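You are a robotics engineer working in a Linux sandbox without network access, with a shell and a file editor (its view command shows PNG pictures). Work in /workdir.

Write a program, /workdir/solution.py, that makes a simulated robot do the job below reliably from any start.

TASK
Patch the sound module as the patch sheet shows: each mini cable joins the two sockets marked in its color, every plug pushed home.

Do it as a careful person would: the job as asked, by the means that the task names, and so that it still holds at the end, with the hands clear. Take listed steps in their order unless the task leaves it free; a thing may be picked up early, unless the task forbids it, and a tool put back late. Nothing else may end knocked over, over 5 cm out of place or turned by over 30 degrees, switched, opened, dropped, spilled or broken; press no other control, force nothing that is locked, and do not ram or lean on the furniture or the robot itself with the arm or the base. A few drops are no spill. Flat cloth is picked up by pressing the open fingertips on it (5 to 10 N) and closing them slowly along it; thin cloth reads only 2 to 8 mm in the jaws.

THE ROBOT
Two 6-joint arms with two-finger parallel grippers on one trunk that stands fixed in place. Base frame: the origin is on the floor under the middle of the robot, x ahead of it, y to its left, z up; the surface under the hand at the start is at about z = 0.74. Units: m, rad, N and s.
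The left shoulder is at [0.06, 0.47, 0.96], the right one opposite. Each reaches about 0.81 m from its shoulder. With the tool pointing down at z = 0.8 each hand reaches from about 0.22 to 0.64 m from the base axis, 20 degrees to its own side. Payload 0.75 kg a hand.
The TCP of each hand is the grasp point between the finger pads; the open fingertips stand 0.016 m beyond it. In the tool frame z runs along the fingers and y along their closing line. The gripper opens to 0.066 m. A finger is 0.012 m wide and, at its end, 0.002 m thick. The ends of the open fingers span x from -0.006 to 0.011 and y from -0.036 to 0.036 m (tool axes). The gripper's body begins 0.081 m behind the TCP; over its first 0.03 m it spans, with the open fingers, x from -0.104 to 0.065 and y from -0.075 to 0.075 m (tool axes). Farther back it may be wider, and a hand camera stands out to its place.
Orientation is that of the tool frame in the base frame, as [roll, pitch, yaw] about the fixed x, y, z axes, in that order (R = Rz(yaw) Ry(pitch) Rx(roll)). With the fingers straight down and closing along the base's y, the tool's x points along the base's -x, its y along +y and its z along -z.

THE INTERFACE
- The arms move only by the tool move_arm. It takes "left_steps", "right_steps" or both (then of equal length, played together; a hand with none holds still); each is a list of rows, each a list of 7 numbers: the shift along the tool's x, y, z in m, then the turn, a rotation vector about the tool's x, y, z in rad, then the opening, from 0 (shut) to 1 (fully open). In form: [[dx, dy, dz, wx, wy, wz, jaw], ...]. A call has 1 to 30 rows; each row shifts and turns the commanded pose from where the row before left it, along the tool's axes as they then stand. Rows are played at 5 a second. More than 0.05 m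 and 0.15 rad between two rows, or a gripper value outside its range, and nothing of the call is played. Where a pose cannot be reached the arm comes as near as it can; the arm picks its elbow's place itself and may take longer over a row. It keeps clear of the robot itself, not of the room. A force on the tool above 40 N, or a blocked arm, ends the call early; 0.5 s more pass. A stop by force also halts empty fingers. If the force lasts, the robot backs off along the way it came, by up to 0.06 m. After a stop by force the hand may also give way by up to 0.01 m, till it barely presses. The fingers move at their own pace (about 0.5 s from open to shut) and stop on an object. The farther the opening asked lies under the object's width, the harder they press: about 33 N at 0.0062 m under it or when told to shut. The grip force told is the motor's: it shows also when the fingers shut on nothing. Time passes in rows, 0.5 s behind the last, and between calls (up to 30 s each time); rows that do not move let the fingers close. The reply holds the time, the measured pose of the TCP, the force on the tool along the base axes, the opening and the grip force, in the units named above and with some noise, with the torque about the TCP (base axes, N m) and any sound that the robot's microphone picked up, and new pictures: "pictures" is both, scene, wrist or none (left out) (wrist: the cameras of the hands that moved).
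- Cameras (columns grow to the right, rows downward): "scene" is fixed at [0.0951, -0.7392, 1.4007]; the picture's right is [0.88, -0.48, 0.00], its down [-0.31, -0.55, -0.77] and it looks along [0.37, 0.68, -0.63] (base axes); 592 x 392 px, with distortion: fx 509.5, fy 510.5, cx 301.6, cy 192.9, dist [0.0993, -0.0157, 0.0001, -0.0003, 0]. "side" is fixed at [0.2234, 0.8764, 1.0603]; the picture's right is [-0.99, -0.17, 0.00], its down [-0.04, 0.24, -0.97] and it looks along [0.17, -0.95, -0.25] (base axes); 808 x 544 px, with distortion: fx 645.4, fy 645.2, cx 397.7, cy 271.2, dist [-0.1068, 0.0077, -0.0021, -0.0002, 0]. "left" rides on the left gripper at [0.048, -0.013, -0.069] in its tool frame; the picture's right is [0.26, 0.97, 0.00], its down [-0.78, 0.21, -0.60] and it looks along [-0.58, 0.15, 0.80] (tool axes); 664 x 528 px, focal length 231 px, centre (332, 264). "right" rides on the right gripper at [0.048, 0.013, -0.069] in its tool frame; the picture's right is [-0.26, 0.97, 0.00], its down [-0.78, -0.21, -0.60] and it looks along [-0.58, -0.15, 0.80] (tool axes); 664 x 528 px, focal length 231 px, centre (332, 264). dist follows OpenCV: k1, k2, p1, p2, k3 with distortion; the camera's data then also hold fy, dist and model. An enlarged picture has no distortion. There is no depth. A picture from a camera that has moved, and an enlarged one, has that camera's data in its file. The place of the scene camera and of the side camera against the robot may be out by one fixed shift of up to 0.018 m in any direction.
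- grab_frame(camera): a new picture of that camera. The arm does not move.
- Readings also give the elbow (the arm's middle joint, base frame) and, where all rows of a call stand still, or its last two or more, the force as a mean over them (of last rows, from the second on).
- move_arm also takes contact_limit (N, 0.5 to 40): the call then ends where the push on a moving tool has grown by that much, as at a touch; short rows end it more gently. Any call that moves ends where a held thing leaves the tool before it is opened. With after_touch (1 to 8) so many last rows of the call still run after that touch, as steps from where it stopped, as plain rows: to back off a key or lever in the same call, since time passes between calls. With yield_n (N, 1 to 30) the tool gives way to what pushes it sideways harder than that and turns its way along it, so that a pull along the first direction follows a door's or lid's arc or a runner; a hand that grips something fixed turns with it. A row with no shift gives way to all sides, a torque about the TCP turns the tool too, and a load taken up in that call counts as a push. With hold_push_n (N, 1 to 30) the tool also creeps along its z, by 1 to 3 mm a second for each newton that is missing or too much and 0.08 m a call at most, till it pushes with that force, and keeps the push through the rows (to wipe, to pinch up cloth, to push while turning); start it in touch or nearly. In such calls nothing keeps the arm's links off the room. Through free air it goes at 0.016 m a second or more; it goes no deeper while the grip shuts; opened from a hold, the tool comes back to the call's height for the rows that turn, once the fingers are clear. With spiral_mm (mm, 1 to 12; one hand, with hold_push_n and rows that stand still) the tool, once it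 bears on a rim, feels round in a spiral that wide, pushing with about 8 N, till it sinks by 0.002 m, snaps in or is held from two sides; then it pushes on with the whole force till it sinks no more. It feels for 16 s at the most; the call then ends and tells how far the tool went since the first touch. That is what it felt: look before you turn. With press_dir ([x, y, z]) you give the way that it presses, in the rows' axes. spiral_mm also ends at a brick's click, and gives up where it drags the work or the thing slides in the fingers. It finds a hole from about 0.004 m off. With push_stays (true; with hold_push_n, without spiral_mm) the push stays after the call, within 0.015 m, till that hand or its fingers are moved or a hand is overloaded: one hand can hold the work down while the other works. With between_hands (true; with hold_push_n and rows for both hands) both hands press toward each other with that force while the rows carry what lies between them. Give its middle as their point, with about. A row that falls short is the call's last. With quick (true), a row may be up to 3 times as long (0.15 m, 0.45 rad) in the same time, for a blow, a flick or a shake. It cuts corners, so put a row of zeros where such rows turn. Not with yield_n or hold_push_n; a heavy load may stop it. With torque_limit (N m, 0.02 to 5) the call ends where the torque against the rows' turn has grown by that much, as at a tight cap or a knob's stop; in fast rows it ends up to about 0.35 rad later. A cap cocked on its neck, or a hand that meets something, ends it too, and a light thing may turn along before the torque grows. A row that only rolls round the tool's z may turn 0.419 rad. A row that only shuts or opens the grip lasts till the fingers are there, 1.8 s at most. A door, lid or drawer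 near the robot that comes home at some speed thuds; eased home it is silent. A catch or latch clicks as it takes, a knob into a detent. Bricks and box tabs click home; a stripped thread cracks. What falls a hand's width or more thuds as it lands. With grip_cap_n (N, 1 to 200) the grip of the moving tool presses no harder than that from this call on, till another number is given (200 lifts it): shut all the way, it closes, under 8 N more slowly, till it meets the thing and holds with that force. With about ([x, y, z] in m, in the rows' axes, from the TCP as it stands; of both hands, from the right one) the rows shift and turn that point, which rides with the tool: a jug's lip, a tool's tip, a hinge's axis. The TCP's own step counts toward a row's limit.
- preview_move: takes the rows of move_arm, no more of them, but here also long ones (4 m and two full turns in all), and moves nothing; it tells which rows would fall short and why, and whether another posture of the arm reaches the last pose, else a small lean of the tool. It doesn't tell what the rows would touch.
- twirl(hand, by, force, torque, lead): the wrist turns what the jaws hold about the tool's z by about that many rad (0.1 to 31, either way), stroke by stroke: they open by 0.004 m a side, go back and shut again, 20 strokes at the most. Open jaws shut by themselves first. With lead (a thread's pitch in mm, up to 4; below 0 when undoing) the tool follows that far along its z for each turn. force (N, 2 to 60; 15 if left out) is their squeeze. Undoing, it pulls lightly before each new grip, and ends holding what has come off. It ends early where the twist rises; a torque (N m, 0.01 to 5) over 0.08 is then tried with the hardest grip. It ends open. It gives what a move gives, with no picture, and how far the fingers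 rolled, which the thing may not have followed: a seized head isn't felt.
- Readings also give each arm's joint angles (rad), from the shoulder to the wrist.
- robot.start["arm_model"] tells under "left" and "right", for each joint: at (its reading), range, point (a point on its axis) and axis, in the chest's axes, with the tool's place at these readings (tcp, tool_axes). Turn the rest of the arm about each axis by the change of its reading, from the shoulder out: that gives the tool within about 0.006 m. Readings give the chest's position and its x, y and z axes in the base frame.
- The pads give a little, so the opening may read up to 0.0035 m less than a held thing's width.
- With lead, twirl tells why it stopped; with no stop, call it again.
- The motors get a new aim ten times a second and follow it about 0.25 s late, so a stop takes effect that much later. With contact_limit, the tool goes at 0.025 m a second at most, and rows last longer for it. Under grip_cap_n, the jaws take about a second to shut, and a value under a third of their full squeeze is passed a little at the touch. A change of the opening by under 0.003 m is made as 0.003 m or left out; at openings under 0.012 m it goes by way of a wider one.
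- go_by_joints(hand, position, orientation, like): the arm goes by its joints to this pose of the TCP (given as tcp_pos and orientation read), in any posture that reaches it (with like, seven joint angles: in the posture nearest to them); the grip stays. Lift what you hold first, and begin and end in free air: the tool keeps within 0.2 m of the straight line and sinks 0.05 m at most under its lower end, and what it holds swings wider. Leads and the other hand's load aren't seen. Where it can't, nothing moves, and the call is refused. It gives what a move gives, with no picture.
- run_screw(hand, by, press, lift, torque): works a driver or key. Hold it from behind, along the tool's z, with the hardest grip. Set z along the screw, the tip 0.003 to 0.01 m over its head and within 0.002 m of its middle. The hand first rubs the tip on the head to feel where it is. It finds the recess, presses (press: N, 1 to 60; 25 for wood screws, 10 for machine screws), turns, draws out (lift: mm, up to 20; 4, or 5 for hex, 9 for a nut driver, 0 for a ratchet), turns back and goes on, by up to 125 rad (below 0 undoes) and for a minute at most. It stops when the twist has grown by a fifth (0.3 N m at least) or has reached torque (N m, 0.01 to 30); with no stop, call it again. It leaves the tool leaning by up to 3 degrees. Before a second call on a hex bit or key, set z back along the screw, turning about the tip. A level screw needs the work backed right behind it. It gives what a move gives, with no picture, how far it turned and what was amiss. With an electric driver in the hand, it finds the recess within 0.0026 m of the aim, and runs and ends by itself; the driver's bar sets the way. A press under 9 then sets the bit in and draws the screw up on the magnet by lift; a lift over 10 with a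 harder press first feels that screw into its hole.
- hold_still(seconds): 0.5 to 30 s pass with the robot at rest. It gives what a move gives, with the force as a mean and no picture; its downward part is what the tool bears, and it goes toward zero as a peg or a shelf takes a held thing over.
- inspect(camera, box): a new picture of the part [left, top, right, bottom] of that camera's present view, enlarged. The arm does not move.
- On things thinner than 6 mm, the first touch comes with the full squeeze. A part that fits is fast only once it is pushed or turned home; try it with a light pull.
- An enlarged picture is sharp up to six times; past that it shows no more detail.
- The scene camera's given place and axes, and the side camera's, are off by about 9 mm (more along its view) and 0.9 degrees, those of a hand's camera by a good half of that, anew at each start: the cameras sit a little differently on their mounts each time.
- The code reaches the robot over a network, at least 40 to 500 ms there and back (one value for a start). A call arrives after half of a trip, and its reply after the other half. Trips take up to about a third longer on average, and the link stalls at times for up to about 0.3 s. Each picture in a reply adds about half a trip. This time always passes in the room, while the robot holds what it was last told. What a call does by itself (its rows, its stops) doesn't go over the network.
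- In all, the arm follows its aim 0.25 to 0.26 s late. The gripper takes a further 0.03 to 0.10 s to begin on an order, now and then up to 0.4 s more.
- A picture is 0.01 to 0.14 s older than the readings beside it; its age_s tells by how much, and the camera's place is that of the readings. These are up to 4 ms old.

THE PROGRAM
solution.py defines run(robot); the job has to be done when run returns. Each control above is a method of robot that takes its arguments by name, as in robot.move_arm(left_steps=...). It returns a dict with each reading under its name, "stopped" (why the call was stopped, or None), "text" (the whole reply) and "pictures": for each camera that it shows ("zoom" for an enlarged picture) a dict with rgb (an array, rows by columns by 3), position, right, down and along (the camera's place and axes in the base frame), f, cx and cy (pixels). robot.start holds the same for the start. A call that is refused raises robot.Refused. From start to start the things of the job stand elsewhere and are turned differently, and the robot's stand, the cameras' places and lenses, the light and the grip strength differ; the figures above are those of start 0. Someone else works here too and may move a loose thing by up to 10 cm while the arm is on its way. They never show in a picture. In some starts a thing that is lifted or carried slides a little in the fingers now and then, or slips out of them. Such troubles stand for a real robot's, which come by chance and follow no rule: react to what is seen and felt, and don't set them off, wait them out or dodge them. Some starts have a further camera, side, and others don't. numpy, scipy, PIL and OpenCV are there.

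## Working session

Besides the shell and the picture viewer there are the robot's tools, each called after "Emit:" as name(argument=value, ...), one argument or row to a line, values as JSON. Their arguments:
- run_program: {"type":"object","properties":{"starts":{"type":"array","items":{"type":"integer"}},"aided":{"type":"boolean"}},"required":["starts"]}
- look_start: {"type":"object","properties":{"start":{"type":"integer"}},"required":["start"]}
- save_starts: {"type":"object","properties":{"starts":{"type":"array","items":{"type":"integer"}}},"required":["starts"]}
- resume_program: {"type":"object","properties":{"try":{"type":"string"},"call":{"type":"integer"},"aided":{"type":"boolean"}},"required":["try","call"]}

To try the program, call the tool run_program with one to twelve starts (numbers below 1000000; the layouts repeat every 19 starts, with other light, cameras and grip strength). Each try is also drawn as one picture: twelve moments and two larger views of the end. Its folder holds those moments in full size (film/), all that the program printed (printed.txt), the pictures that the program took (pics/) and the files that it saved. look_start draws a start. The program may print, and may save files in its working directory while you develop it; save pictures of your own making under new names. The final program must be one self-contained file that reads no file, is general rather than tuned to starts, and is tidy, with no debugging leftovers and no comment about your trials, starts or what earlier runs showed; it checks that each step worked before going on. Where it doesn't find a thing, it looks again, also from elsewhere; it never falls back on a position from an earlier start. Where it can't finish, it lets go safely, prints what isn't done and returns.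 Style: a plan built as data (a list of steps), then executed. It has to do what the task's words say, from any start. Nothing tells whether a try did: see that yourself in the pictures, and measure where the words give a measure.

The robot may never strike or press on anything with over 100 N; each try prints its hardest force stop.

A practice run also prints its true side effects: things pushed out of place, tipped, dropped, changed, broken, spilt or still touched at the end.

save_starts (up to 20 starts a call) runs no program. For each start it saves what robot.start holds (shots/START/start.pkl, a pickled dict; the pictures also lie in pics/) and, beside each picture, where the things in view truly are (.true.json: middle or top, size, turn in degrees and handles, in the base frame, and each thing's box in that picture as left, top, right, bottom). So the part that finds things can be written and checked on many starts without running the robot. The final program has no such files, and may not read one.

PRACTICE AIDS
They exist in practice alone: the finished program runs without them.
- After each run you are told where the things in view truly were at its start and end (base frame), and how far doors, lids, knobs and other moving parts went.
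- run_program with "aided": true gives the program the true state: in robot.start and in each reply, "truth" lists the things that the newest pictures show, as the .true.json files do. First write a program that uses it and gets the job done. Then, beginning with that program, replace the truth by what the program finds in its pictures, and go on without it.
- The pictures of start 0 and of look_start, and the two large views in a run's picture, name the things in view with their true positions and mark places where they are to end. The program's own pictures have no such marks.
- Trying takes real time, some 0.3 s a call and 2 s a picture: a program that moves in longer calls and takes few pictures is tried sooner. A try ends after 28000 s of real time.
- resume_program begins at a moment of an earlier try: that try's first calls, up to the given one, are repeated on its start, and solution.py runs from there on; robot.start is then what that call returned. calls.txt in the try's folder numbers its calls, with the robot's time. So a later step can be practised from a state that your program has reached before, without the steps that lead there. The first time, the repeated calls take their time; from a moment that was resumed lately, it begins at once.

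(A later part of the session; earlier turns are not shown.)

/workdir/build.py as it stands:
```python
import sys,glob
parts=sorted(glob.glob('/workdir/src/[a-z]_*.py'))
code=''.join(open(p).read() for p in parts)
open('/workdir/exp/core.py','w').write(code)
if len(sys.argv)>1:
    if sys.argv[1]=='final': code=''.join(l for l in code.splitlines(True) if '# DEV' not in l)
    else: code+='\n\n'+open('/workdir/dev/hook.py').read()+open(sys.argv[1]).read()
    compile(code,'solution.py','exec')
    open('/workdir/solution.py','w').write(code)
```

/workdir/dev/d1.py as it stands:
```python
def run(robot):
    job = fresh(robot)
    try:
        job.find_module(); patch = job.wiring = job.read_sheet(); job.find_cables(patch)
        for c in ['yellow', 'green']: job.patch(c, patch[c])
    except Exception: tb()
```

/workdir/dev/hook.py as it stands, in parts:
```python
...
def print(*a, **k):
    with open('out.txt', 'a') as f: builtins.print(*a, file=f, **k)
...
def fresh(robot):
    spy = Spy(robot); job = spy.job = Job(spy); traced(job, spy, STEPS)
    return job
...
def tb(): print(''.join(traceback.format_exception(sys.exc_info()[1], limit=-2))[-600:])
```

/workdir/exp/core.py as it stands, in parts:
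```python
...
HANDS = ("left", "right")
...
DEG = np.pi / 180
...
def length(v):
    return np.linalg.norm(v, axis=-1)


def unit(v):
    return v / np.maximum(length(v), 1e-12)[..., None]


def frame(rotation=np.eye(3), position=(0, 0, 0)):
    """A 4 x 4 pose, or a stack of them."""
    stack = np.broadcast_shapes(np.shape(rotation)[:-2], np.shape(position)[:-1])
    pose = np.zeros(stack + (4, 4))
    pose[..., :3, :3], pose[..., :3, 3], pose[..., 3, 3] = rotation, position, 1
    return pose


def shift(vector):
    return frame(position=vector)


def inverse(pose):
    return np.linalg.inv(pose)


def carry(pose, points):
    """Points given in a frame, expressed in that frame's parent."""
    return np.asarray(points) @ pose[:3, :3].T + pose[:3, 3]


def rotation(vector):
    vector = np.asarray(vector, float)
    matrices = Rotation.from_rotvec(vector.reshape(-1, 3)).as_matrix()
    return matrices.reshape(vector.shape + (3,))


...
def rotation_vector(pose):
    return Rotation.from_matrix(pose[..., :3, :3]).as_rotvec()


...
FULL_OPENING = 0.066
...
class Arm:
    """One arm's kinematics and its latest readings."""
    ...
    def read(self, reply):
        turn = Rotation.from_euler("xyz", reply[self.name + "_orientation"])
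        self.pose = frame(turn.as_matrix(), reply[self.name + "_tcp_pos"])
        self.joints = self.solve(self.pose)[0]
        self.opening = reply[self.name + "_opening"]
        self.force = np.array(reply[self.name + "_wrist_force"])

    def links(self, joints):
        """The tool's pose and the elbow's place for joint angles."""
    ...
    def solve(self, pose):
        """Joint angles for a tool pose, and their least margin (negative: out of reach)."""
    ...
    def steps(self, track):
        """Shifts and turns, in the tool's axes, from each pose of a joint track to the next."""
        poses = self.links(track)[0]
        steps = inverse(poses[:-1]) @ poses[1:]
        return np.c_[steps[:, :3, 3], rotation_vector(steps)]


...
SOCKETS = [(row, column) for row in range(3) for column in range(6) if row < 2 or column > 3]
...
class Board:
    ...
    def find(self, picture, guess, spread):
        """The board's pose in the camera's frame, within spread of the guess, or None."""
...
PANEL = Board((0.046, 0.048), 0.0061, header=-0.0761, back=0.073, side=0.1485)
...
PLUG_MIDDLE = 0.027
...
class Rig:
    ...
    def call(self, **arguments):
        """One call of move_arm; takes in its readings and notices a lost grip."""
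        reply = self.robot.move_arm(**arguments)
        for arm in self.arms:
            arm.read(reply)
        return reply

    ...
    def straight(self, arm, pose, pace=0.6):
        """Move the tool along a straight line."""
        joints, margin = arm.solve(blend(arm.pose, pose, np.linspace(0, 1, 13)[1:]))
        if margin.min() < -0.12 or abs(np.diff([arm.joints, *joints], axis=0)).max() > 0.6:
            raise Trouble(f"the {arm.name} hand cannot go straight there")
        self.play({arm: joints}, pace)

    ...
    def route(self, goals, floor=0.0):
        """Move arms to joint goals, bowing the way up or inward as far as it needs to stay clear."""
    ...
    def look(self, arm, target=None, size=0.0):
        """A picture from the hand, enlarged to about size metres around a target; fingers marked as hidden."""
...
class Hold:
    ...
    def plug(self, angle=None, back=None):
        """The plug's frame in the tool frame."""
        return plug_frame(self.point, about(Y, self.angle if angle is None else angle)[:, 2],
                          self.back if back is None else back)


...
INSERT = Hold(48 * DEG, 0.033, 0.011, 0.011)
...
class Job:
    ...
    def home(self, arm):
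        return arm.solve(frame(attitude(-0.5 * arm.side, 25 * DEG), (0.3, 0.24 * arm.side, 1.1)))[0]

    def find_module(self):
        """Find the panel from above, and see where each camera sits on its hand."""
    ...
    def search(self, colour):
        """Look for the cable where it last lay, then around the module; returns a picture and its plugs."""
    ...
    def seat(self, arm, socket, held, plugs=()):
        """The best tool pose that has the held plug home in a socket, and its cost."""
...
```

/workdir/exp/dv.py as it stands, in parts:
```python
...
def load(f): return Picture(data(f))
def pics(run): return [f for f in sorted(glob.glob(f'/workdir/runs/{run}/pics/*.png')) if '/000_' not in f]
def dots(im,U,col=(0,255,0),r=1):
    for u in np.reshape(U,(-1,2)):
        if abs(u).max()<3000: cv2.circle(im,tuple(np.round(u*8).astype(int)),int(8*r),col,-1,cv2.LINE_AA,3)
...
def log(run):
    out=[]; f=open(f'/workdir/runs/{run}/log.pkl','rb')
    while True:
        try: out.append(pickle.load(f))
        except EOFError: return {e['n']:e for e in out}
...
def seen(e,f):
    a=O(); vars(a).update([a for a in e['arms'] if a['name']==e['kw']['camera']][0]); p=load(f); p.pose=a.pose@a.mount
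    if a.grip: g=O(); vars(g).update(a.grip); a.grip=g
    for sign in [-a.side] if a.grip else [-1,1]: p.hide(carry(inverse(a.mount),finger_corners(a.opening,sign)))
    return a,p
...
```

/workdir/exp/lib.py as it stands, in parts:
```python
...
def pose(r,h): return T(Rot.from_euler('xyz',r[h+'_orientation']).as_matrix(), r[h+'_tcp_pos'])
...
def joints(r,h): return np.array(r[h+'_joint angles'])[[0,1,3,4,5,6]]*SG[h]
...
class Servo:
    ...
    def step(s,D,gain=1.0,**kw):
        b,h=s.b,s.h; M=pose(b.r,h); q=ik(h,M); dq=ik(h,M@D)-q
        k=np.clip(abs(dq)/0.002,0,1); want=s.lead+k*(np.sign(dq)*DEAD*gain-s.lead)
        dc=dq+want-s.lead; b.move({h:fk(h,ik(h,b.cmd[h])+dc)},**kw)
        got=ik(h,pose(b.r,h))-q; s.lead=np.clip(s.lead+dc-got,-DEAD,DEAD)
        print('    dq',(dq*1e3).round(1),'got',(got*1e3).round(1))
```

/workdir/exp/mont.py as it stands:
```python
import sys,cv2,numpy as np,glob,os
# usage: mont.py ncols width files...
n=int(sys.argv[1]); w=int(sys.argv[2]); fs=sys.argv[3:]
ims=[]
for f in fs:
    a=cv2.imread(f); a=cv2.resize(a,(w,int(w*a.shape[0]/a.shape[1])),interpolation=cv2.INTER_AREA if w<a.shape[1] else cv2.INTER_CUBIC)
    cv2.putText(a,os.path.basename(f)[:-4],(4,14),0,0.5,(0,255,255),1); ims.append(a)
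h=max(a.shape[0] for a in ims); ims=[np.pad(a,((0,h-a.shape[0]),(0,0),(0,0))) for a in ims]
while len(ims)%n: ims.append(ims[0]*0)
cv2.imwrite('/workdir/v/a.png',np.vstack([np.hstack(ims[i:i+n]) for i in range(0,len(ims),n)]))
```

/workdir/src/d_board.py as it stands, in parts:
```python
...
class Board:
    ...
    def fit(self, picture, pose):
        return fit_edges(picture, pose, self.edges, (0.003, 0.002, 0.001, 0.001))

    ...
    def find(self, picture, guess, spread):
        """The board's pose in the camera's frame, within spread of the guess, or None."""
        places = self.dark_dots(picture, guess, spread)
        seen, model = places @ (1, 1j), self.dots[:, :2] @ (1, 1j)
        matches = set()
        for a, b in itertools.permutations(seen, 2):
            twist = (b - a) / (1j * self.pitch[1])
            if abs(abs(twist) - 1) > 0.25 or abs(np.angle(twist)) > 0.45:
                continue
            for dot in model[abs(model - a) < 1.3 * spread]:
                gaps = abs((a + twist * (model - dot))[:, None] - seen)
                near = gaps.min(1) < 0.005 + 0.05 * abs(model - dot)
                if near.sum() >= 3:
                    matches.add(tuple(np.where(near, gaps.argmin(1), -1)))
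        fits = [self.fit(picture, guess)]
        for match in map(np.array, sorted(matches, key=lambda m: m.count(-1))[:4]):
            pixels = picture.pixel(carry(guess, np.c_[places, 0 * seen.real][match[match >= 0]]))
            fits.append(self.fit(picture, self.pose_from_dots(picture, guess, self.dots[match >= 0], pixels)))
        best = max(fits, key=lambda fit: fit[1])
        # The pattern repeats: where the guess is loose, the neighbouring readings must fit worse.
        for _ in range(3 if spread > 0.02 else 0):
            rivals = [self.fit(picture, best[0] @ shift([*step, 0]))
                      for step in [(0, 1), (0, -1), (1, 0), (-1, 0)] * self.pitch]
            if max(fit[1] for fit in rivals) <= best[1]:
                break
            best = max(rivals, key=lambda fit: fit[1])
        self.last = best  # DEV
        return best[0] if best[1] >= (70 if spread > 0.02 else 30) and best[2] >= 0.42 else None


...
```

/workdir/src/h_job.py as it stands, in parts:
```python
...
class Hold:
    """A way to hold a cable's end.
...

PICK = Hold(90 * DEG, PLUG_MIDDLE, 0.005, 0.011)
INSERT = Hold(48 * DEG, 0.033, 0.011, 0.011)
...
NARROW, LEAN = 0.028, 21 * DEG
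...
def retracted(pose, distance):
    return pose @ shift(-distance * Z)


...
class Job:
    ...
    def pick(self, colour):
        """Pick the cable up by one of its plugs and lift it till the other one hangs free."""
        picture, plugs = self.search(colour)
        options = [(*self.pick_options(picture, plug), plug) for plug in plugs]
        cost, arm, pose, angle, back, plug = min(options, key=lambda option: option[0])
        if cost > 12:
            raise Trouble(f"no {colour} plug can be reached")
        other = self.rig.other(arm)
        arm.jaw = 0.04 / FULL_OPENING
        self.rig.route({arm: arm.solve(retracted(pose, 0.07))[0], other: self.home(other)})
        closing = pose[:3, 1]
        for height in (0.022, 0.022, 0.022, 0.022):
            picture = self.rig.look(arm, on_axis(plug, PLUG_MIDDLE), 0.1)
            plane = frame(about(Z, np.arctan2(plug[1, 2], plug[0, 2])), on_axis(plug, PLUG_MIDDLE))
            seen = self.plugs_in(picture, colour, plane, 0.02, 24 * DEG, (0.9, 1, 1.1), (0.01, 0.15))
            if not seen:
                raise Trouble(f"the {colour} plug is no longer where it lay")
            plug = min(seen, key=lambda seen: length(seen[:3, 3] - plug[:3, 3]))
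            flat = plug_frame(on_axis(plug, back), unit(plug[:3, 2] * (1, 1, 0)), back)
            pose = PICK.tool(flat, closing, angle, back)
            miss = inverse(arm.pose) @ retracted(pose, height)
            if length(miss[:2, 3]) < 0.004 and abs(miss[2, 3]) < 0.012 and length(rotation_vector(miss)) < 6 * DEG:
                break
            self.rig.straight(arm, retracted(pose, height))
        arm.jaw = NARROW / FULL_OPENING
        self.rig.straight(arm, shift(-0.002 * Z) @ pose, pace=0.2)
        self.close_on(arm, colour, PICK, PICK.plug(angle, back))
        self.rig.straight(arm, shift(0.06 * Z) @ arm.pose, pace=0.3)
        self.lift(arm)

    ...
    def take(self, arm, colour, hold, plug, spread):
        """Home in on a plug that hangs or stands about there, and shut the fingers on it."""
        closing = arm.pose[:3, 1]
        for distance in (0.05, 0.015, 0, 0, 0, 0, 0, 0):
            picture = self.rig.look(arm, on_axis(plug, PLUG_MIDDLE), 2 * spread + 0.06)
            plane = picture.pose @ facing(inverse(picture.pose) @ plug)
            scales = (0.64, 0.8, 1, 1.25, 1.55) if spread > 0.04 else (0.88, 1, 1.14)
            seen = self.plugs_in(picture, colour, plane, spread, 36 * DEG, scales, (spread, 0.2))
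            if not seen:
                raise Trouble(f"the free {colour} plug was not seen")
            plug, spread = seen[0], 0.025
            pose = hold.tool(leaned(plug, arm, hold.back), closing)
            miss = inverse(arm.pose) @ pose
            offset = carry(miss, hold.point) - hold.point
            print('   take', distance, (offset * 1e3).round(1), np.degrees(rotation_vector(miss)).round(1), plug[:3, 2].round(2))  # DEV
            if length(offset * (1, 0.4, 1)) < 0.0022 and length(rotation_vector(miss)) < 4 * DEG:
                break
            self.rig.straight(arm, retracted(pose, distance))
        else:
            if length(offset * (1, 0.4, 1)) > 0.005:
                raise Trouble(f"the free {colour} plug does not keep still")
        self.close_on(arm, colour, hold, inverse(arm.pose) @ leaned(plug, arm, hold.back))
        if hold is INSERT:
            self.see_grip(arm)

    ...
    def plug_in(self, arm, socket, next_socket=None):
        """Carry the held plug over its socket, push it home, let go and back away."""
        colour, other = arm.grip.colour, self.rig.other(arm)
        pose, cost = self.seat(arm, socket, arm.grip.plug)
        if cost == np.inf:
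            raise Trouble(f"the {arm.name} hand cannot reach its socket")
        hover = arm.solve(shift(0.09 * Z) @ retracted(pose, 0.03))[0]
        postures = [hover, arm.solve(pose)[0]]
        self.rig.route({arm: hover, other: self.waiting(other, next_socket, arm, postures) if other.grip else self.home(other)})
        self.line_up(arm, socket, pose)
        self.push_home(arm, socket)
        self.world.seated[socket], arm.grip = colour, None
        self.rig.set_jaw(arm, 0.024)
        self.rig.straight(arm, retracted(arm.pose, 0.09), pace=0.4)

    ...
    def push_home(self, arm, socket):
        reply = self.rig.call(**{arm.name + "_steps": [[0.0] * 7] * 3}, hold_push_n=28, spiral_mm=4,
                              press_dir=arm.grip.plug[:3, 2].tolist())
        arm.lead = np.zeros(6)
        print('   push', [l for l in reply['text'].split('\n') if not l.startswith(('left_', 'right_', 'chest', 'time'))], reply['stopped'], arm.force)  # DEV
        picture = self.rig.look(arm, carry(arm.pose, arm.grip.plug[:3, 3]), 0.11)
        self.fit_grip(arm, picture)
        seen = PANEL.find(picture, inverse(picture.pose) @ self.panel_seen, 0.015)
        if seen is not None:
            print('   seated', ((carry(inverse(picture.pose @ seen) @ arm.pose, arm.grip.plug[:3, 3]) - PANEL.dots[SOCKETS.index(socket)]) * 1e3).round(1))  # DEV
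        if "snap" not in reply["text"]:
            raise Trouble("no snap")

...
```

View /workdir/v/a.png

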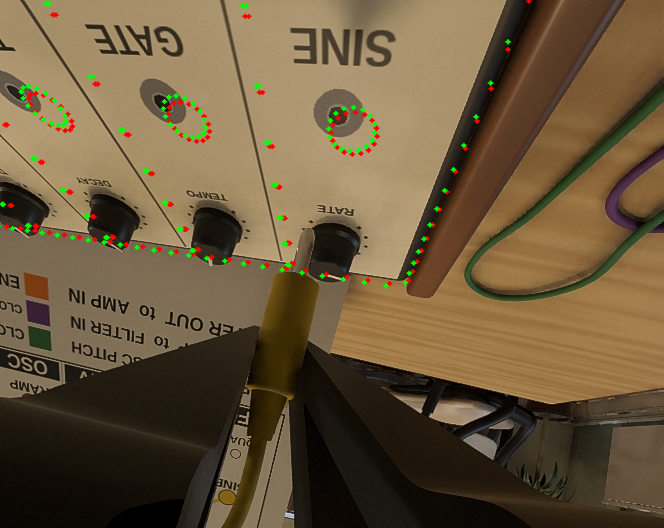

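```bash
cd /workdir && python3 - <<'E'
p='/workdir/src/d_board.py'; s=open(p).read()
s=s.replace('''        fits = [self.fit(picture, guess)]
''','''        steps = [step for step in (seen[:5, None] - model).ravel() if abs(step) < min(spread, 0.045)]
        fits = [self.fit(picture, guess @ shift((step.real, step.imag, 0))) for step in [0j] + steps[:5]]
''')
open(p,'w').write(s)
p='/workdir/src/h_job.py'; s=open(p).read()
s=s.replace("hover = arm.solve(shift(0.09 * Z) @ retracted(pose, 0.03))[0]","hover = arm.solve(shift(0.08 * Z - 0.06 * unit(pose[:3, 2] * (1, 1, 0))) @ pose)[0]")
s=s.replace("PICK = Hold(90 * DEG, PLUG_MIDDLE, 0.005, 0.011)","PICK = Hold(90 * DEG, PLUG_MIDDLE, 0.004, 0.011)")
s=s.replace("for height in (0.022, 0.022, 0.022, 0.022):","for height in (0.022, 0, 0, 0, 0):")
s=s.replace('''            miss = inverse(arm.pose) @ retracted(pose, height)
            if length(miss[:2, 3]) < 0.004 and abs(miss[2, 3]) < 0.012 and length(rotation_vector(miss)) < 6 * DEG:
                break
            self.rig.straight(arm, retracted(pose, height))
        arm.jaw = NARROW / FULL_OPENING
        self.rig.straight(arm, shift(-0.002 * Z) @ pose, pace=0.2)
''','''            miss = inverse(arm.pose) @ pose
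            print('   pick', height, (miss[:3, 3] * 1e3).round(1), np.degrees(rotation_vector(miss)).round(1), arm.force)  # DEV
            if (abs(miss[:3, 3]) < (0.004, 0.005, 0.0017)).all():
                break
            arm.jaw = NARROW / FULL_OPENING
            self.rig.straight(arm, retracted(pose, height), pace=0.3)
''')
s=s.replace("if not l.startswith(('left_', 'right_', 'chest', 'time'))], reply['stopped'], arm.force)","if l.startswith(('heard', 'the '))], reply['stopped'][20:70], arm.force)")
open(p,'w').write(s)
E
sed -i "s/for c in \['yellow', 'green'\]/for c in patch/" dev/d1.py; python3 build.py dev/d1.py
```

```text
(no output)
```

Emit:
run_program(
  starts=[0,1,2],
  aided=true,
)

```text
start 0: the program ran to its end; ended at 97 s after 65 calls; force stops 0; side effects: yellow mini a is still touched; yellow mini b is still touched; picture: runs/021_start0/film.png
truly, at the start (base frame, m): yellow mini cable middle [0.493, 0.395, 0.742]; yellow mini plug middle [0.394, 0.391, 0.745], turned -76.0 degrees; yellow mini plug middle [0.403, 0.354, 0.745], turned -76.0 degrees; green mini cable middle [0.554, 0.212, 0.742]; green mini plug middle [0.501, 0.23, 0.745], turned -100.0 degrees; green mini plug middle [0.494, 0.192, 0.745], turned -100.0 degrees; red mini cable middle [0.402, -0.258, 0.747]; red mini plug middle [0.305, -0.271, 0.745], turned -70.0 degrees; red mini plug middle [0.318, -0.306, 0.745], turned -70.0 degrees; purple mini cable middle [0.44, 0.289, 0.742]; purple mini plug middle [0.345, 0.263, 0.745], turned -64.0 degrees; purple mini plug middle [0.361, 0.229, 0.745], turned -64.0 degrees; blue mini cable middle [0.491, -0.252, 0.742]; blue mini plug middle [0.406, -0.2, 0.745], turned -110.0 degrees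; blue mini plug middle [0.393, -0.236, 0.745], turned -110.0 degrees; orange mini cable middle [0.488, -0.416, 0.742]
truly, at the end (base frame, m): yellow mini cable middle [0.505, 0.034, 0.895]; yellow mini plug middle [0.498, -0.018, 0.918], turned 107.0 degrees; yellow mini plug middle [0.453, 0.111, 0.809], turned -52.0 degrees; green mini cable middle [0.554, 0.212, 0.742]; green mini plug middle [0.501, 0.23, 0.745], turned -100.0 degrees; green mini plug middle [0.494, 0.192, 0.745], turned -100.0 degrees; red mini cable middle [0.402, -0.258, 0.747]; red mini plug middle [0.305, -0.271, 0.745], turned -70.0 degrees; red mini plug middle [0.318, -0.306, 0.745], turned -70.0 degrees; purple mini cable middle [0.44, 0.289, 0.742]; purple mini plug middle [0.345, 0.263, 0.745], turned -64.0 degrees; purple mini plug middle [0.361, 0.229, 0.745], turned -64.0 degrees; blue mini cable middle [0.491, -0.252, 0.742]; blue mini plug middle [0.406, -0.2, 0.745], turned -110.0 degrees; blue mini plug middle [0.393, -0.236, 0.745], turned -110.0 degrees; orange mini cable middle [0.488, -0.416, 0.742]

start 1: the program ran to its end; ended at 27 s after 19 calls; force stops 1, the hardest at 50 N; side effects: none; picture: runs/021_start1/film.png
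truly, at the start (base frame, m): yellow mini cable middle [0.414, 0.289, 0.742]; yellow mini plug middle [0.315, 0.285, 0.745], turned -77.0 degrees; yellow mini plug middle [0.324, 0.248, 0.745], turned -77.0 degrees; green mini cable middle [0.445, 0.129, 0.744]; green mini plug middle [0.347, 0.141, 0.746], turned -87.0 degrees; green mini plug middle [0.35, 0.103, 0.745], turned -86.0 degrees; red mini cable middle [0.502, -0.425, 0.742]; red mini plug middle [0.422, -0.367, 0.745], turned -115.0 degrees; red mini plug middle [0.406, -0.401, 0.745], turned -115.0 degrees; purple mini cable middle [0.368, 0.151, 0.742]; purple mini plug middle [0.272, 0.175, 0.745], turned -92.0 degrees; purple mini plug middle [0.27, 0.137, 0.745], turned -92.0 degrees; blue mini cable middle [0.414, -0.298, 0.742]; blue mini plug middle [0.317, -0.317, 0.745], turned -68.0 degrees; blue mini plug middle [0.331, -0.352, 0.745], turned -68.0 degrees; orange mini cable middle [0.38, -0.383, 0.746]
truly, at the end (base frame, m): yellow mini cable middle [0.414, 0.292, 0.742]; yellow mini plug middle [0.315, 0.292, 0.745], turned -75.0 degrees; yellow mini plug middle [0.324, 0.248, 0.746], turned -77.0 degrees; green mini cable middle [0.445, 0.129, 0.744]; green mini plug middle [0.347, 0.141, 0.746], turned -87.0 degrees; green mini plug middle [0.35, 0.103, 0.745], turned -86.0 degrees; red mini cable middle [0.502, -0.425, 0.742]; red mini plug middle [0.422, -0.367, 0.745], turned -115.0 degrees; red mini plug middle [0.406, -0.401, 0.745], turned -115.0 degrees; purple mini cable middle [0.368, 0.151, 0.742]; purple mini plug middle [0.272, 0.175, 0.745], turned -92.0 degrees; purple mini plug middle [0.27, 0.137, 0.745], turned -92.0 degrees; blue mini cable middle [0.414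, -0.298, 0.742]; blue mini plug middle [0.317, -0.317, 0.745], turned -68.0 degrees; blue mini plug middle [0.331, -0.352, 0.745], turned -68.0 degrees; orange mini cable middle [0.38, -0.383, 0.746]

start 2: the program ran to its end; ended at 43 s after 22 calls; force stops 0; side effects: yellow mini b is still touched; picture: runs/021_start2/film.png
truly, at the start (base frame, m): yellow mini cable middle [0.45, 0.451, 0.742]; yellow mini plug middle [0.351, 0.452, 0.745], turned -79.0 degrees; yellow mini plug middle [0.358, 0.415, 0.745], turned -79.0 degrees; green mini cable middle [0.405, 0.241, 0.742]; green mini plug middle [0.311, 0.273, 0.745], turned -98.0 degrees; green mini plug middle [0.306, 0.235, 0.745], turned -98.0 degrees; red mini cable middle [0.508, -0.262, 0.743]; red mini plug middle [0.418, -0.223, 0.745], turned -103.0 degrees; red mini plug middle [0.409, -0.259, 0.746], turned -100.0 degrees; purple mini cable middle [0.387, 0.347, 0.742]; purple mini plug middle [0.287, 0.347, 0.745], turned -79.0 degrees; purple mini plug middle [0.295, 0.31, 0.745], turned -79.0 degrees; blue mini cable middle [0.407, -0.263, 0.745]; blue mini plug middle [0.338, -0.189, 0.745], turned -129.0 degrees; blue mini plug middle [0.32, -0.221, 0.745], turned -125.0 degrees; orange mini cable middle [0.403, -0.307, 0.742]
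truly, at the end (base frame, m): yellow mini cable middle [0.298, 0.01, 1.106]; yellow mini plug middle [0.277, 0.033, 0.938], turned 169.0 degrees; yellow mini plug middle [0.239, -0.008, 1.238], turned -42.0 degrees; green mini cable middle [0.405, 0.241, 0.742]; green mini plug middle [0.311, 0.273, 0.745], turned -98.0 degrees; green mini plug middle [0.306, 0.235, 0.745], turned -98.0 degrees; red mini cable middle [0.508, -0.262, 0.743]; red mini plug middle [0.418, -0.223, 0.745], turned -103.0 degrees; red mini plug middle [0.409, -0.259, 0.746], turned -100.0 degrees; purple mini cable middle [0.387, 0.347, 0.742]; purple mini plug middle [0.287, 0.347, 0.745], turned -79.0 degrees; purple mini plug middle [0.295, 0.31, 0.745], turned -79.0 degrees; blue mini cable middle [0.407, -0.263, 0.745]; blue mini plug middle [0.338, -0.189, 0.745], turned -129.0 degrees; blue mini plug middle [0.32, -0.221, 0.745], turned -125.0 degrees; orange mini cable middle [0.403, -0.307, 0.742]
```

```bash
cd /workdir; for s in 0 1 2; do echo "== $s"; grep -v '   take\|~~\|File\|Traceback' runs/021_start$s/out.txt | cut -c1-300; done;  python3 exp/mont.py 4 400 $(ls runs/021_start0/pics/*.png | tail -3) $(ls runs/021_start1/pics/*.png | tail -3) $(ls runs/021_start2/pics/*.png | tail -2)
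```

```text
== 0
yellow [((1, 0), 'left'), ((1, 3), 'right')]
[8 t=8] pick yellow
   pick 0.022 [ 0.2  3.4 72.7] [ 0.   3.9 -0.2] [ 1.2 -0.6  2.3]
   pick 0 [-0.2  1.4 20.5] [-0.3 -0.2  0.3] [-3.3  1.1  1.8]
   pick 0 [ 0.2  1.6 -0.8] [ 0.   0.  -0.3] [0.3 0.1 2. ]
[19 t=29] take_hanging left
   grip 0.82 [29.7 -0.6 23.5] [54.8 -0.7]
[38 t=46] take_hanging right
   grip 0.74 [30.4 -2.7 24.1] [ 50.4 -10.6]
[52 t=66] plug_in left (1, 0) (1, 3)
   line 0.035 [-56.2   0.3  70.3] [-1.4  0.4  0. ] 248 0.88
   grip 0.92 [29.9 -2.1 25.4] [48.9 -8.9]
   line 0.012 [ 1.1 -0.6 32. ] [-0.8  1.1 -0. ] 85 0.82
   grip 0.88 [30.  -2.3 25.3] [48.8 -9.1]
   line 0.004 [-0.4 -0.4  9.3] [ 0.4 -0.2  0. ] 88 0.81
   grip 0.9 [30.1 -2.3 24.6] [48.8 -9. ]
   line 0.004 [-1.5 -0.2  2.1] [ 0.2 -0.3  0. ] 85 0.77
   grip 0.9 [29.5 -2.1 25.5] [46.9 -8.1]
   line 0.004 [0.6 1.2 2.4] [-0.3  1.7 -0. ] 83 0.78
   grip 0.95 [29.3 -2.  26. ] [46.8 -8. ]
   line 0.004 [0.9 0.3 0.9] [-0.1 -0.1  0. ] 81 0.76
    self.push_home(arm, socket)
    print('   push', [l for l in reply['text'].split('\n') if l.startswith(('heard', 'the '))], reply['stopped'][20:70], arm.force)  # DEV
TypeError: 'NoneType' object is not subscriptable

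== 1
yellow [((1, 0), 'left'), ((1, 3), 'right')]
[8 t=9] pick yellow
   pick 0.022 [  2.9 -14.1  65. ] [0.1 2.5 1.1] [ 4.  -0.9 -2.1]
   pick 0 [ 1.  -3.  19.9] [-0.  -0.3  0.2] [-2.5  1.2  2.6]
   pick 0 [ 2.1 -2.8 -1.1] [-0.1 -0.2  0.4] [-4.6  2.3  6.3]
    self.close_on(arm, colour, PICK, PICK.plug(angle, back))
    raise Trouble(f"the {arm.name} hand missed the {colour} cable (it shut to {1000 * missed:.0f} mm)")
<run_path>.Trouble: the left hand missed the yellow cable (it shut to 17 mm)

== 2
yellow [((1, 0), 'left'), ((1, 3), 'right')]
[8 t=10] pick yellow
   pick 0.022 [-1.9 -1.4 69. ] [-0.2  1.7 -0. ] [0.7 0.6 2. ]
   pick 0 [ 0.   2.8 23.5] [-0.1  0.1 -0.1] [-4.5  1.2  1.6]
   pick 0 [ 0.4 -1.5 -1.4] [ 0.1  0.1 -0.2] [ 2.4 -0.9  1.8]
[19 t=34] take_hanging left
    self.take(taker, holder.grip.colour, hold, plug, 0.07)
    raise Trouble(f"the free {colour} plug was not seen")
<run_path>.Trouble: the free yellow plug was not seen
```

View /workdir/v/a.png

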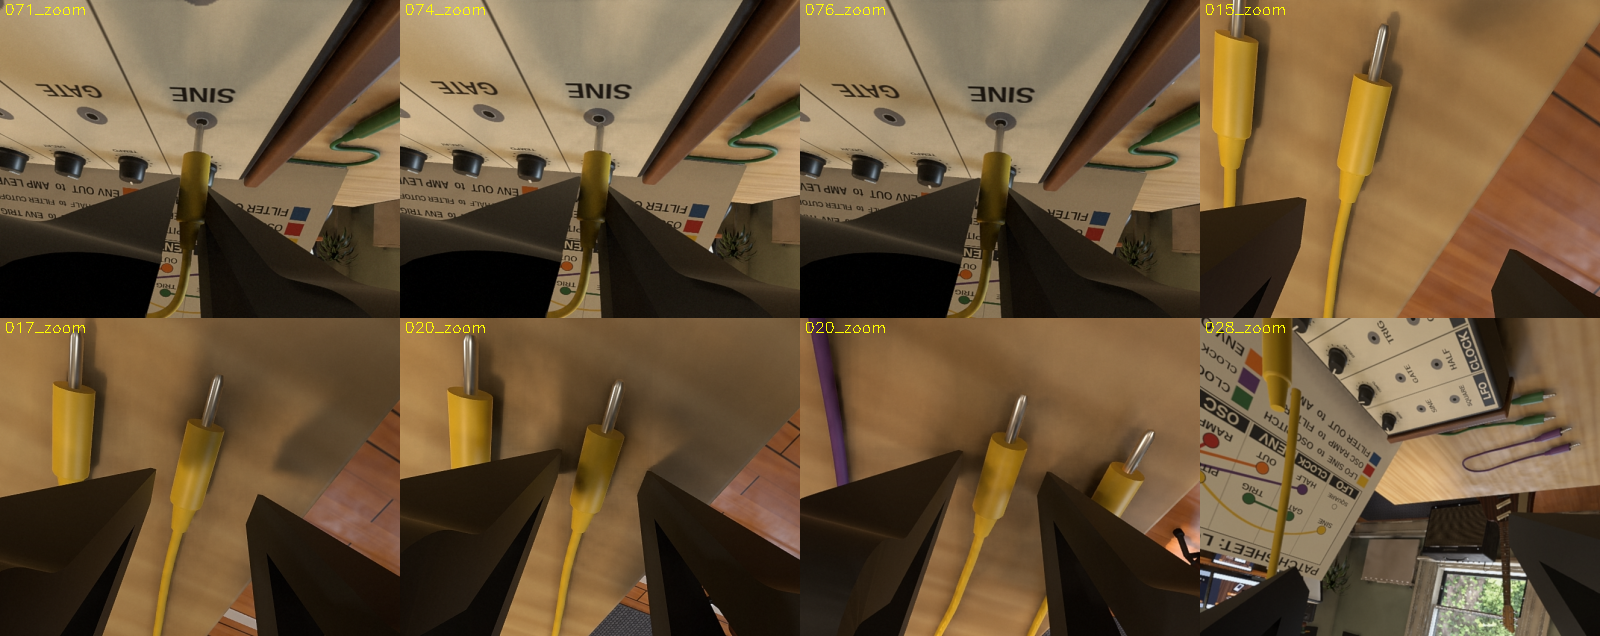

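```bash
cd /workdir/exp; python3 - <<'E'
from dv import *
import os
L=log('021_start0'); e=L[max(L)]
print(e['kw']); print('\n'.join(l for l in e['text'].split('\n') if not l.startswith(('right','chest')))); print(e['arms'][0]['pose'][:3,3])
for r in ('021_start0','021_start1','021_start2','020_start2','016_start0'):
    F=pics(r); print(r,[round(os.path.getmtime(f)-os.path.getmtime(F[0])) for f in F[::3]], time.ctime(os.path.getmtime(F[0])))
E
tail -3 /workdir/runs/021_start0/calls.txt; ls -la --time-style=full-iso /workdir/runs/021_start0 | cut -c30-
```

```text
{'left_steps': [[0.0, 0.0, 0.0, 0.0, 0.0, 0.0, 0.0], [0.0, 0.0, 0.0, 0.0, 0.0, 0.0, 0.0], [0.0, 0.0, 0.0, 0.0, 0.0, 0.0, 0.0]], 'hold_push_n': 28, 'spiral_mm': 4, 'press_dir': [0.725817982888752, -0.0962047086693604, 0.6811262069140689]}
time: 97.0
left_tcp_pos: [0.4627, 0.117, 0.8174]
left_orientation: [3.065, 0.869, 2.867]
left_wrist_force: [-8.9, 5.7, 16.8]
left_mean force: [-0.12, 0.3, 9.41]
left_moment: [0.28, 0.11, 0.09]
left_opening: 0.0076
left_finger_force: 33.2
left_joint angles: [0.913, 0.599, 0.0, 1.838, -1.592, 0.543, 2.063]
left_elbow: [0.1931, 0.2969, 1.174]
left joints allow a turn about the tool's z of: [5.061, -0.873]
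the left tool went since the first touch: [-0.0049, 0.0003, -0.0042]
[0.4611 0.123  0.8222]
021_start0 [0, 0, 0, 0, 0, 0, 0, 0, 0, 0] Thu Jan  1 00:00:00 1970
021_start1 [0, 0, 0] Thu Jan  1 00:00:00 1970
021_start2 [0, 0, 0, 0] Thu Jan  1 00:00:00 1970
020_start2 [0, 0, 0, 0, 0, 0, 0, 0, 0] Thu Jan  1 00:00:00 1970
016_start0 [0, 0, 0, 0, 0, 0, 0] Thu Jan  1 00:00:00 1970
63 78.1 s move_arm
64 78.2 s inspect
65 97.0 s move_arm

4096 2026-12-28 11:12:46.410315752 +0000 .
4096 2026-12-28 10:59:28.258282088 +0000 ..
1200 1970-01-01 00:00:00.000000000 +0000 calls.txt
4096 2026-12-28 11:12:46.394315752 +0000 film
7898 1970-01-01 00:00:00.000000000 +0000 film.png
6758 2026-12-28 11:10:32.334310097 +0000 log.pkl
2252 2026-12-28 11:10:32.338310097 +0000 out.txt
4096 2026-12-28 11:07:24.838302189 +0000 pics
   0 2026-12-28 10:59:28.791133666 +0000 printed.txt
4699 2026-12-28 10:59:28.261968828 +0000 solution.py
6209 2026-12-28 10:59:29.306758865 +0000 start.pkl
```

```bash
cd /workdir/runs; nproc; for d in 011_start* 012* 013* 016* 018* 020* 021*; do python3 - $d <<'E'
import os,sys
d=sys.argv[1]; t0=os.path.getmtime(d+'/solution.py'); c=open(d+'/calls.txt').read().split('\n')[-2].split()
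o=d+'/log.pkl' if os.path.exists(d+'/log.pkl') else d+'/pics'
print(d,'start',round(t0%10000),'lastcall',round(os.path.getmtime(o)-t0),'end',round(os.path.getmtime(d)-t0),'calls',c[0],'sim',c[1],'pics',len(os.listdir(d+'/pics'))//2)
E
done; top -bn1 | head -12
```

```text
2
011_start0 start 623 lastcall 38 end 46 calls 11 sim 17.1 pics 12
011_start1 start 622 lastcall 46 end 54 calls 12 sim 22.2 pics 12
011_start2 start 656 lastcall 45 end 56 calls 13 sim 23.4 pics 12
011_start3 start 586 lastcall 36 end 45 calls 11 sim 16.1 pics 12
011_start4 start 623 lastcall 43 end 52 calls 13 sim 19.5 pics 12
011_start5 start 589 lastcall 48 end 57 calls 12 sim 21.9 pics 12
011_start6 start 589 lastcall 37 end 46 calls 11 sim 16.1 pics 12
011_start7 start 589 lastcall 48 end 58 calls 12 sim 22.4 pics 12
011_start8 start 655 lastcall 52 end 61 calls 12 sim 27.7 pics 12
011_start9 start 620 lastcall 54 end 63 calls 13 sim 26.6 pics 12
012_start0 start 1344 lastcall 84 end 138 calls 18 sim 27.0 pics 12
013_start0 start 1581 lastcall 141 end 202 calls 22 sim 34.3 pics 14
016_start0 start 2370 lastcall 373 end 484 calls 49 sim 64.5 pics 25
018_start0 start 3452 lastcall 397 end 508 calls 53 sim 73.2 pics 15
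020_start0 start 4691 lastcall 398 end 478 calls 53 sim 72.9 pics 27
020_start1 start 4689 lastcall 423 end 497 calls 54 sim 74.3 pics 27
020_start2 start 4689 lastcall 643 end 724 calls 61 sim 103.4 pics 30
021_start0 start 5568 lastcall 664 end 798 calls 65 sim 97.0 pics 33
021_start1 start 5566 lastcall 102 end 116 calls 19 sim 26.7 pics 13
021_start2 start 5566 lastcall 208 end 298 calls 22 sim 42.3 pics 14
top - 11:14:01 up  2:30,  0 users,  load average: 0.00, 0.01, 0.01
Tasks: 80 total, 1 running, 79 sleep, 0 d-sleep, 0 stopped, 0 zombie
%Cpu(s):  2.4 us,  0.0 sy,  0.0 ni, 97.6 id,  0.0 wa,  0.0 hi,  0.0 si,  0.0 st 
MiB Mem :   3984.7 total,   3612.1 free,    335.9 used,    256.7 buff/cache     
MiB Swap:      0.0 total,      0.0 free,      0.0 used.   3648.9 avail Mem 

  PID USER      PR  NI    VIRT    RES    SHR S  %CPU  %MEM     TIME+ COMMAND
    1 root      10 -10   65084  13004   9900 S   0.0   0.3   0:24.46 process_a+
    2 root      20   0       0      0      0 S   0.0   0.0   0:00.00 kthreadd
    3 root      20   0       0      0      0 S   0.0   0.0   0:00.00 pool_work+
    4 root       0 -20       0      0      0 I   0.0   0.0   0:00.00 kworker/R+
    5 root       0 -20       0      0      0 I   0.0   0.0   0:00.00 kworker/R+
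```

```bash
cd /workdir
cd exp; cat > t6.py <<'E'
from dv import *
import re,ast
def rd(t,k): return np.array(ast.literal_eval(re.search('^'+k+r': (.*)$',t,re.M).group(1)))
def jac(a,q):
    st=a.steps(np.array([q,q])); T=a.links(q)[0]; J=[]
    for i in range(6):
        d=np.zeros(6); d[i]=1e-6; U=a.links(q+d)[0]; J.append(np.r_[U[:3,3]-T[:3,3],rotation_vector(U@inverse(T))]/1e-6)
    return np.array(J).T
D=[]
for run in ['016_start0','020_start0','020_start1','020_start2','021_start0','021_start1','021_start2']:
    st=pickle.load(open(f'/workdir/runs/{run}/start.pkl','rb')); L=log(run); arms=[Arm(h,st) for h in HANDS]; cmd={a.name:a.pose.copy() for a in arms}
    for n,e in sorted(L.items()):
        if e['name']!='move_arm': continue
        t=e['text']
        for a in arms:
            h=a.name
            for r in e['kw'].get(h+'_steps',[]): cmd[h]=cmd[h]@frame(rotation(r[3:6]),r[:3])
            pose=frame(Rotation.from_euler('xyz',rd(t,h+'_orientation')).as_matrix(),rd(t,h+'_tcp_pos'))
            if ('stopped' in t or 'hold_push_n' in e['kw']) and h+'_steps' in e['kw']: cmd[h]=pose; continue
            if h+'_steps' not in e['kw']: continue
            q=a.solve(pose)[0]; w=np.r_[rd(t,h+'_wrist_force'),rd(t,h+'_moment')]
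            D.append(np.r_[a.solve(cmd[h])[0]-q,jac(a,q).T@w,int(run[-1]),a.side,q])
D=np.array(D); np.save('D.npy',D)
for i in range(6):
    x,y=D[:,i],D[:,6+i]; k=np.polyfit(x,y,1); print(i,'range mrad',(np.percentile(x,[2,15,50,85,98])*1e3).round(1),'slope',k.round(2),'res',np.std(y-np.polyval(k,x)).round(3),'sd',y.std().round(3))
im=np.full((400,1500,3),255,np.uint8)
for i in range(6):
    x,y=D[:,i],D[:,6+i]; sx,sy=abs(x).max(),abs(y).max()
    for a,b,s in zip(x,y,D[:,12]): cv2.circle(im,(int(250*i+125+115*a/sx),int(200-190*b/sy)),2,[(255,0,0),(0,150,0),(0,0,255)][int(s)],-1)
    cv2.putText(im,f'q{i} {sx*1e3:.0f}mrad {sy:.2f}Nm',(250*i+5,15),0,0.5,(0,0,0)); cv2.rectangle(im,(250*i,0),(250*i+250,399),(0,0,0))
cv2.imwrite('/workdir/v/a.png',im)
E
python3 t6.py
```

```text
0 range mrad [-13.2  -4.3   0.3   5.3   9.1] slope [ 0.99 -0.01] res 0.343 sd 0.343
1 range mrad [-27.2 -22.5   9.7  16.3  21. ] slope [-24.33   0.  ] res 0.827 sd 0.92
2 range mrad [-21.3 -13.8  -4.1   8.5  16.1] slope [-101.02   -0.07] res 0.747 sd 1.293
3 range mrad [-20.   -8.4   3.8  18.7  32.2] slope [ 0.   -0.02] res 0.16 sd 0.16
4 range mrad [-16.4 -11.3  -2.9   4.6  11.1] slope [0.   0.12] res 0.698 sd 0.698
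5 range mrad [-21.3 -13.9  -2.8   7.3  18.6] slope [0.48 0.  ] res 0.029 sd 0.029
```

View /workdir/v/a.png

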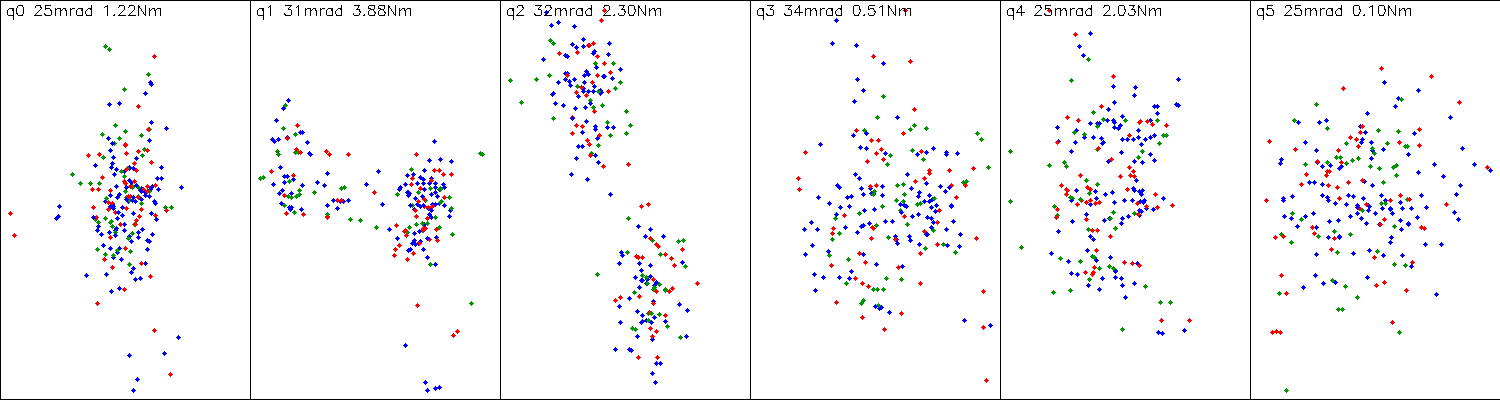

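```bash
cd /workdir; cat > dev/k.py <<'E'
def jac(a, q):
    T = a.links(q)[0]; U = a.links(q + 1e-6 * np.eye(6))[0]
    return np.c_[U[:, :3, 3] - T[:3, 3], rotation_vector(U @ inverse(T))].T / 1e-6
def run(robot):
    job = fresh(robot); rig = job.rig; out = []
    K0 = np.array([80, 120, 200, 25, 50, 25.])
    try:
        job.find_module()
        for arm, sock in zip(job.arms, [(1, 0), (1, 4)]):
            other = rig.other(arm); arm.jaw = 0.0
            pose = shift(job.world.panel[:3, :3] @ (-0.018, 0.0, 0)) @ job.seat(arm, sock, INSERT.plug())[0]
            rig.route({arm: arm.solve(shift(0.06 * Z - 0.06 * unit(pose[:3, 2] * (1, 1, 0))) @ pose)[0], other: job.home(other)})
            panel, spread = job.world.panel, 0.04
            tip = np.array([0.008, 0, 0.016])
            for h in (0.02, 0.002, 0.0):
                p = rig.look(arm, carry(arm.pose, tip) - 0.02 * Z, 0.3 if spread > 0.02 else 0.2)
                panel, spread = p.pose @ PANEL.find(p, inverse(p.pose) @ panel, spread), 0.015
                now = carry(inverse(panel), carry(arm.pose, tip))
                want = PANEL.dots[SOCKETS.index(sock)] + (-0.018, 0, h)
                rig.straight(arm, shift(panel[:3, :3] @ (want - now)) @ arm.pose, 0.4)
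            q0 = arm.joints.copy(); cmd = q0 + arm.lead; J = jac(arm, q0)
            for f in (0, 3, 6, 10, 15, 22, 10, 0):
                goal = q0 + arm.lead + J.T @ [0, 0, -f, 0, 0, 0] / K0
                rows = arm.steps(np.array([cmd, (cmd + goal) / 2, goal, goal, goal, goal])); cmd = goal
                r = rig.call(**{arm.name + '_steps': [[*x, 0] for x in rows.tolist()]})
                p = rig.look(arm, carry(arm.pose, tip), 0.2)
                seen = PANEL.find(p, inverse(p.pose) @ panel, 0.015)
                true = None if seen is None else inverse(arm.mount @ seen)
                if seen is not None: panel = p.pose @ seen
                out.append(dict(h=arm.name, f=f, cmd=cmd, q=arm.joints, q0=q0, w=np.r_[r.get(arm.name + '_mean force', arm.force), r[arm.name + '_moment']], true=true, stopped=r['stopped'], P=job.world.panel))
                pickle.dump(out, open('k.pkl', 'wb'))
                if r['stopped']: break
            rig.straight(arm, shift(0.08 * Z) @ arm.pose)
    except Exception: tb()
E
python3 build.py dev/k.py
```

```text
(no output)
```

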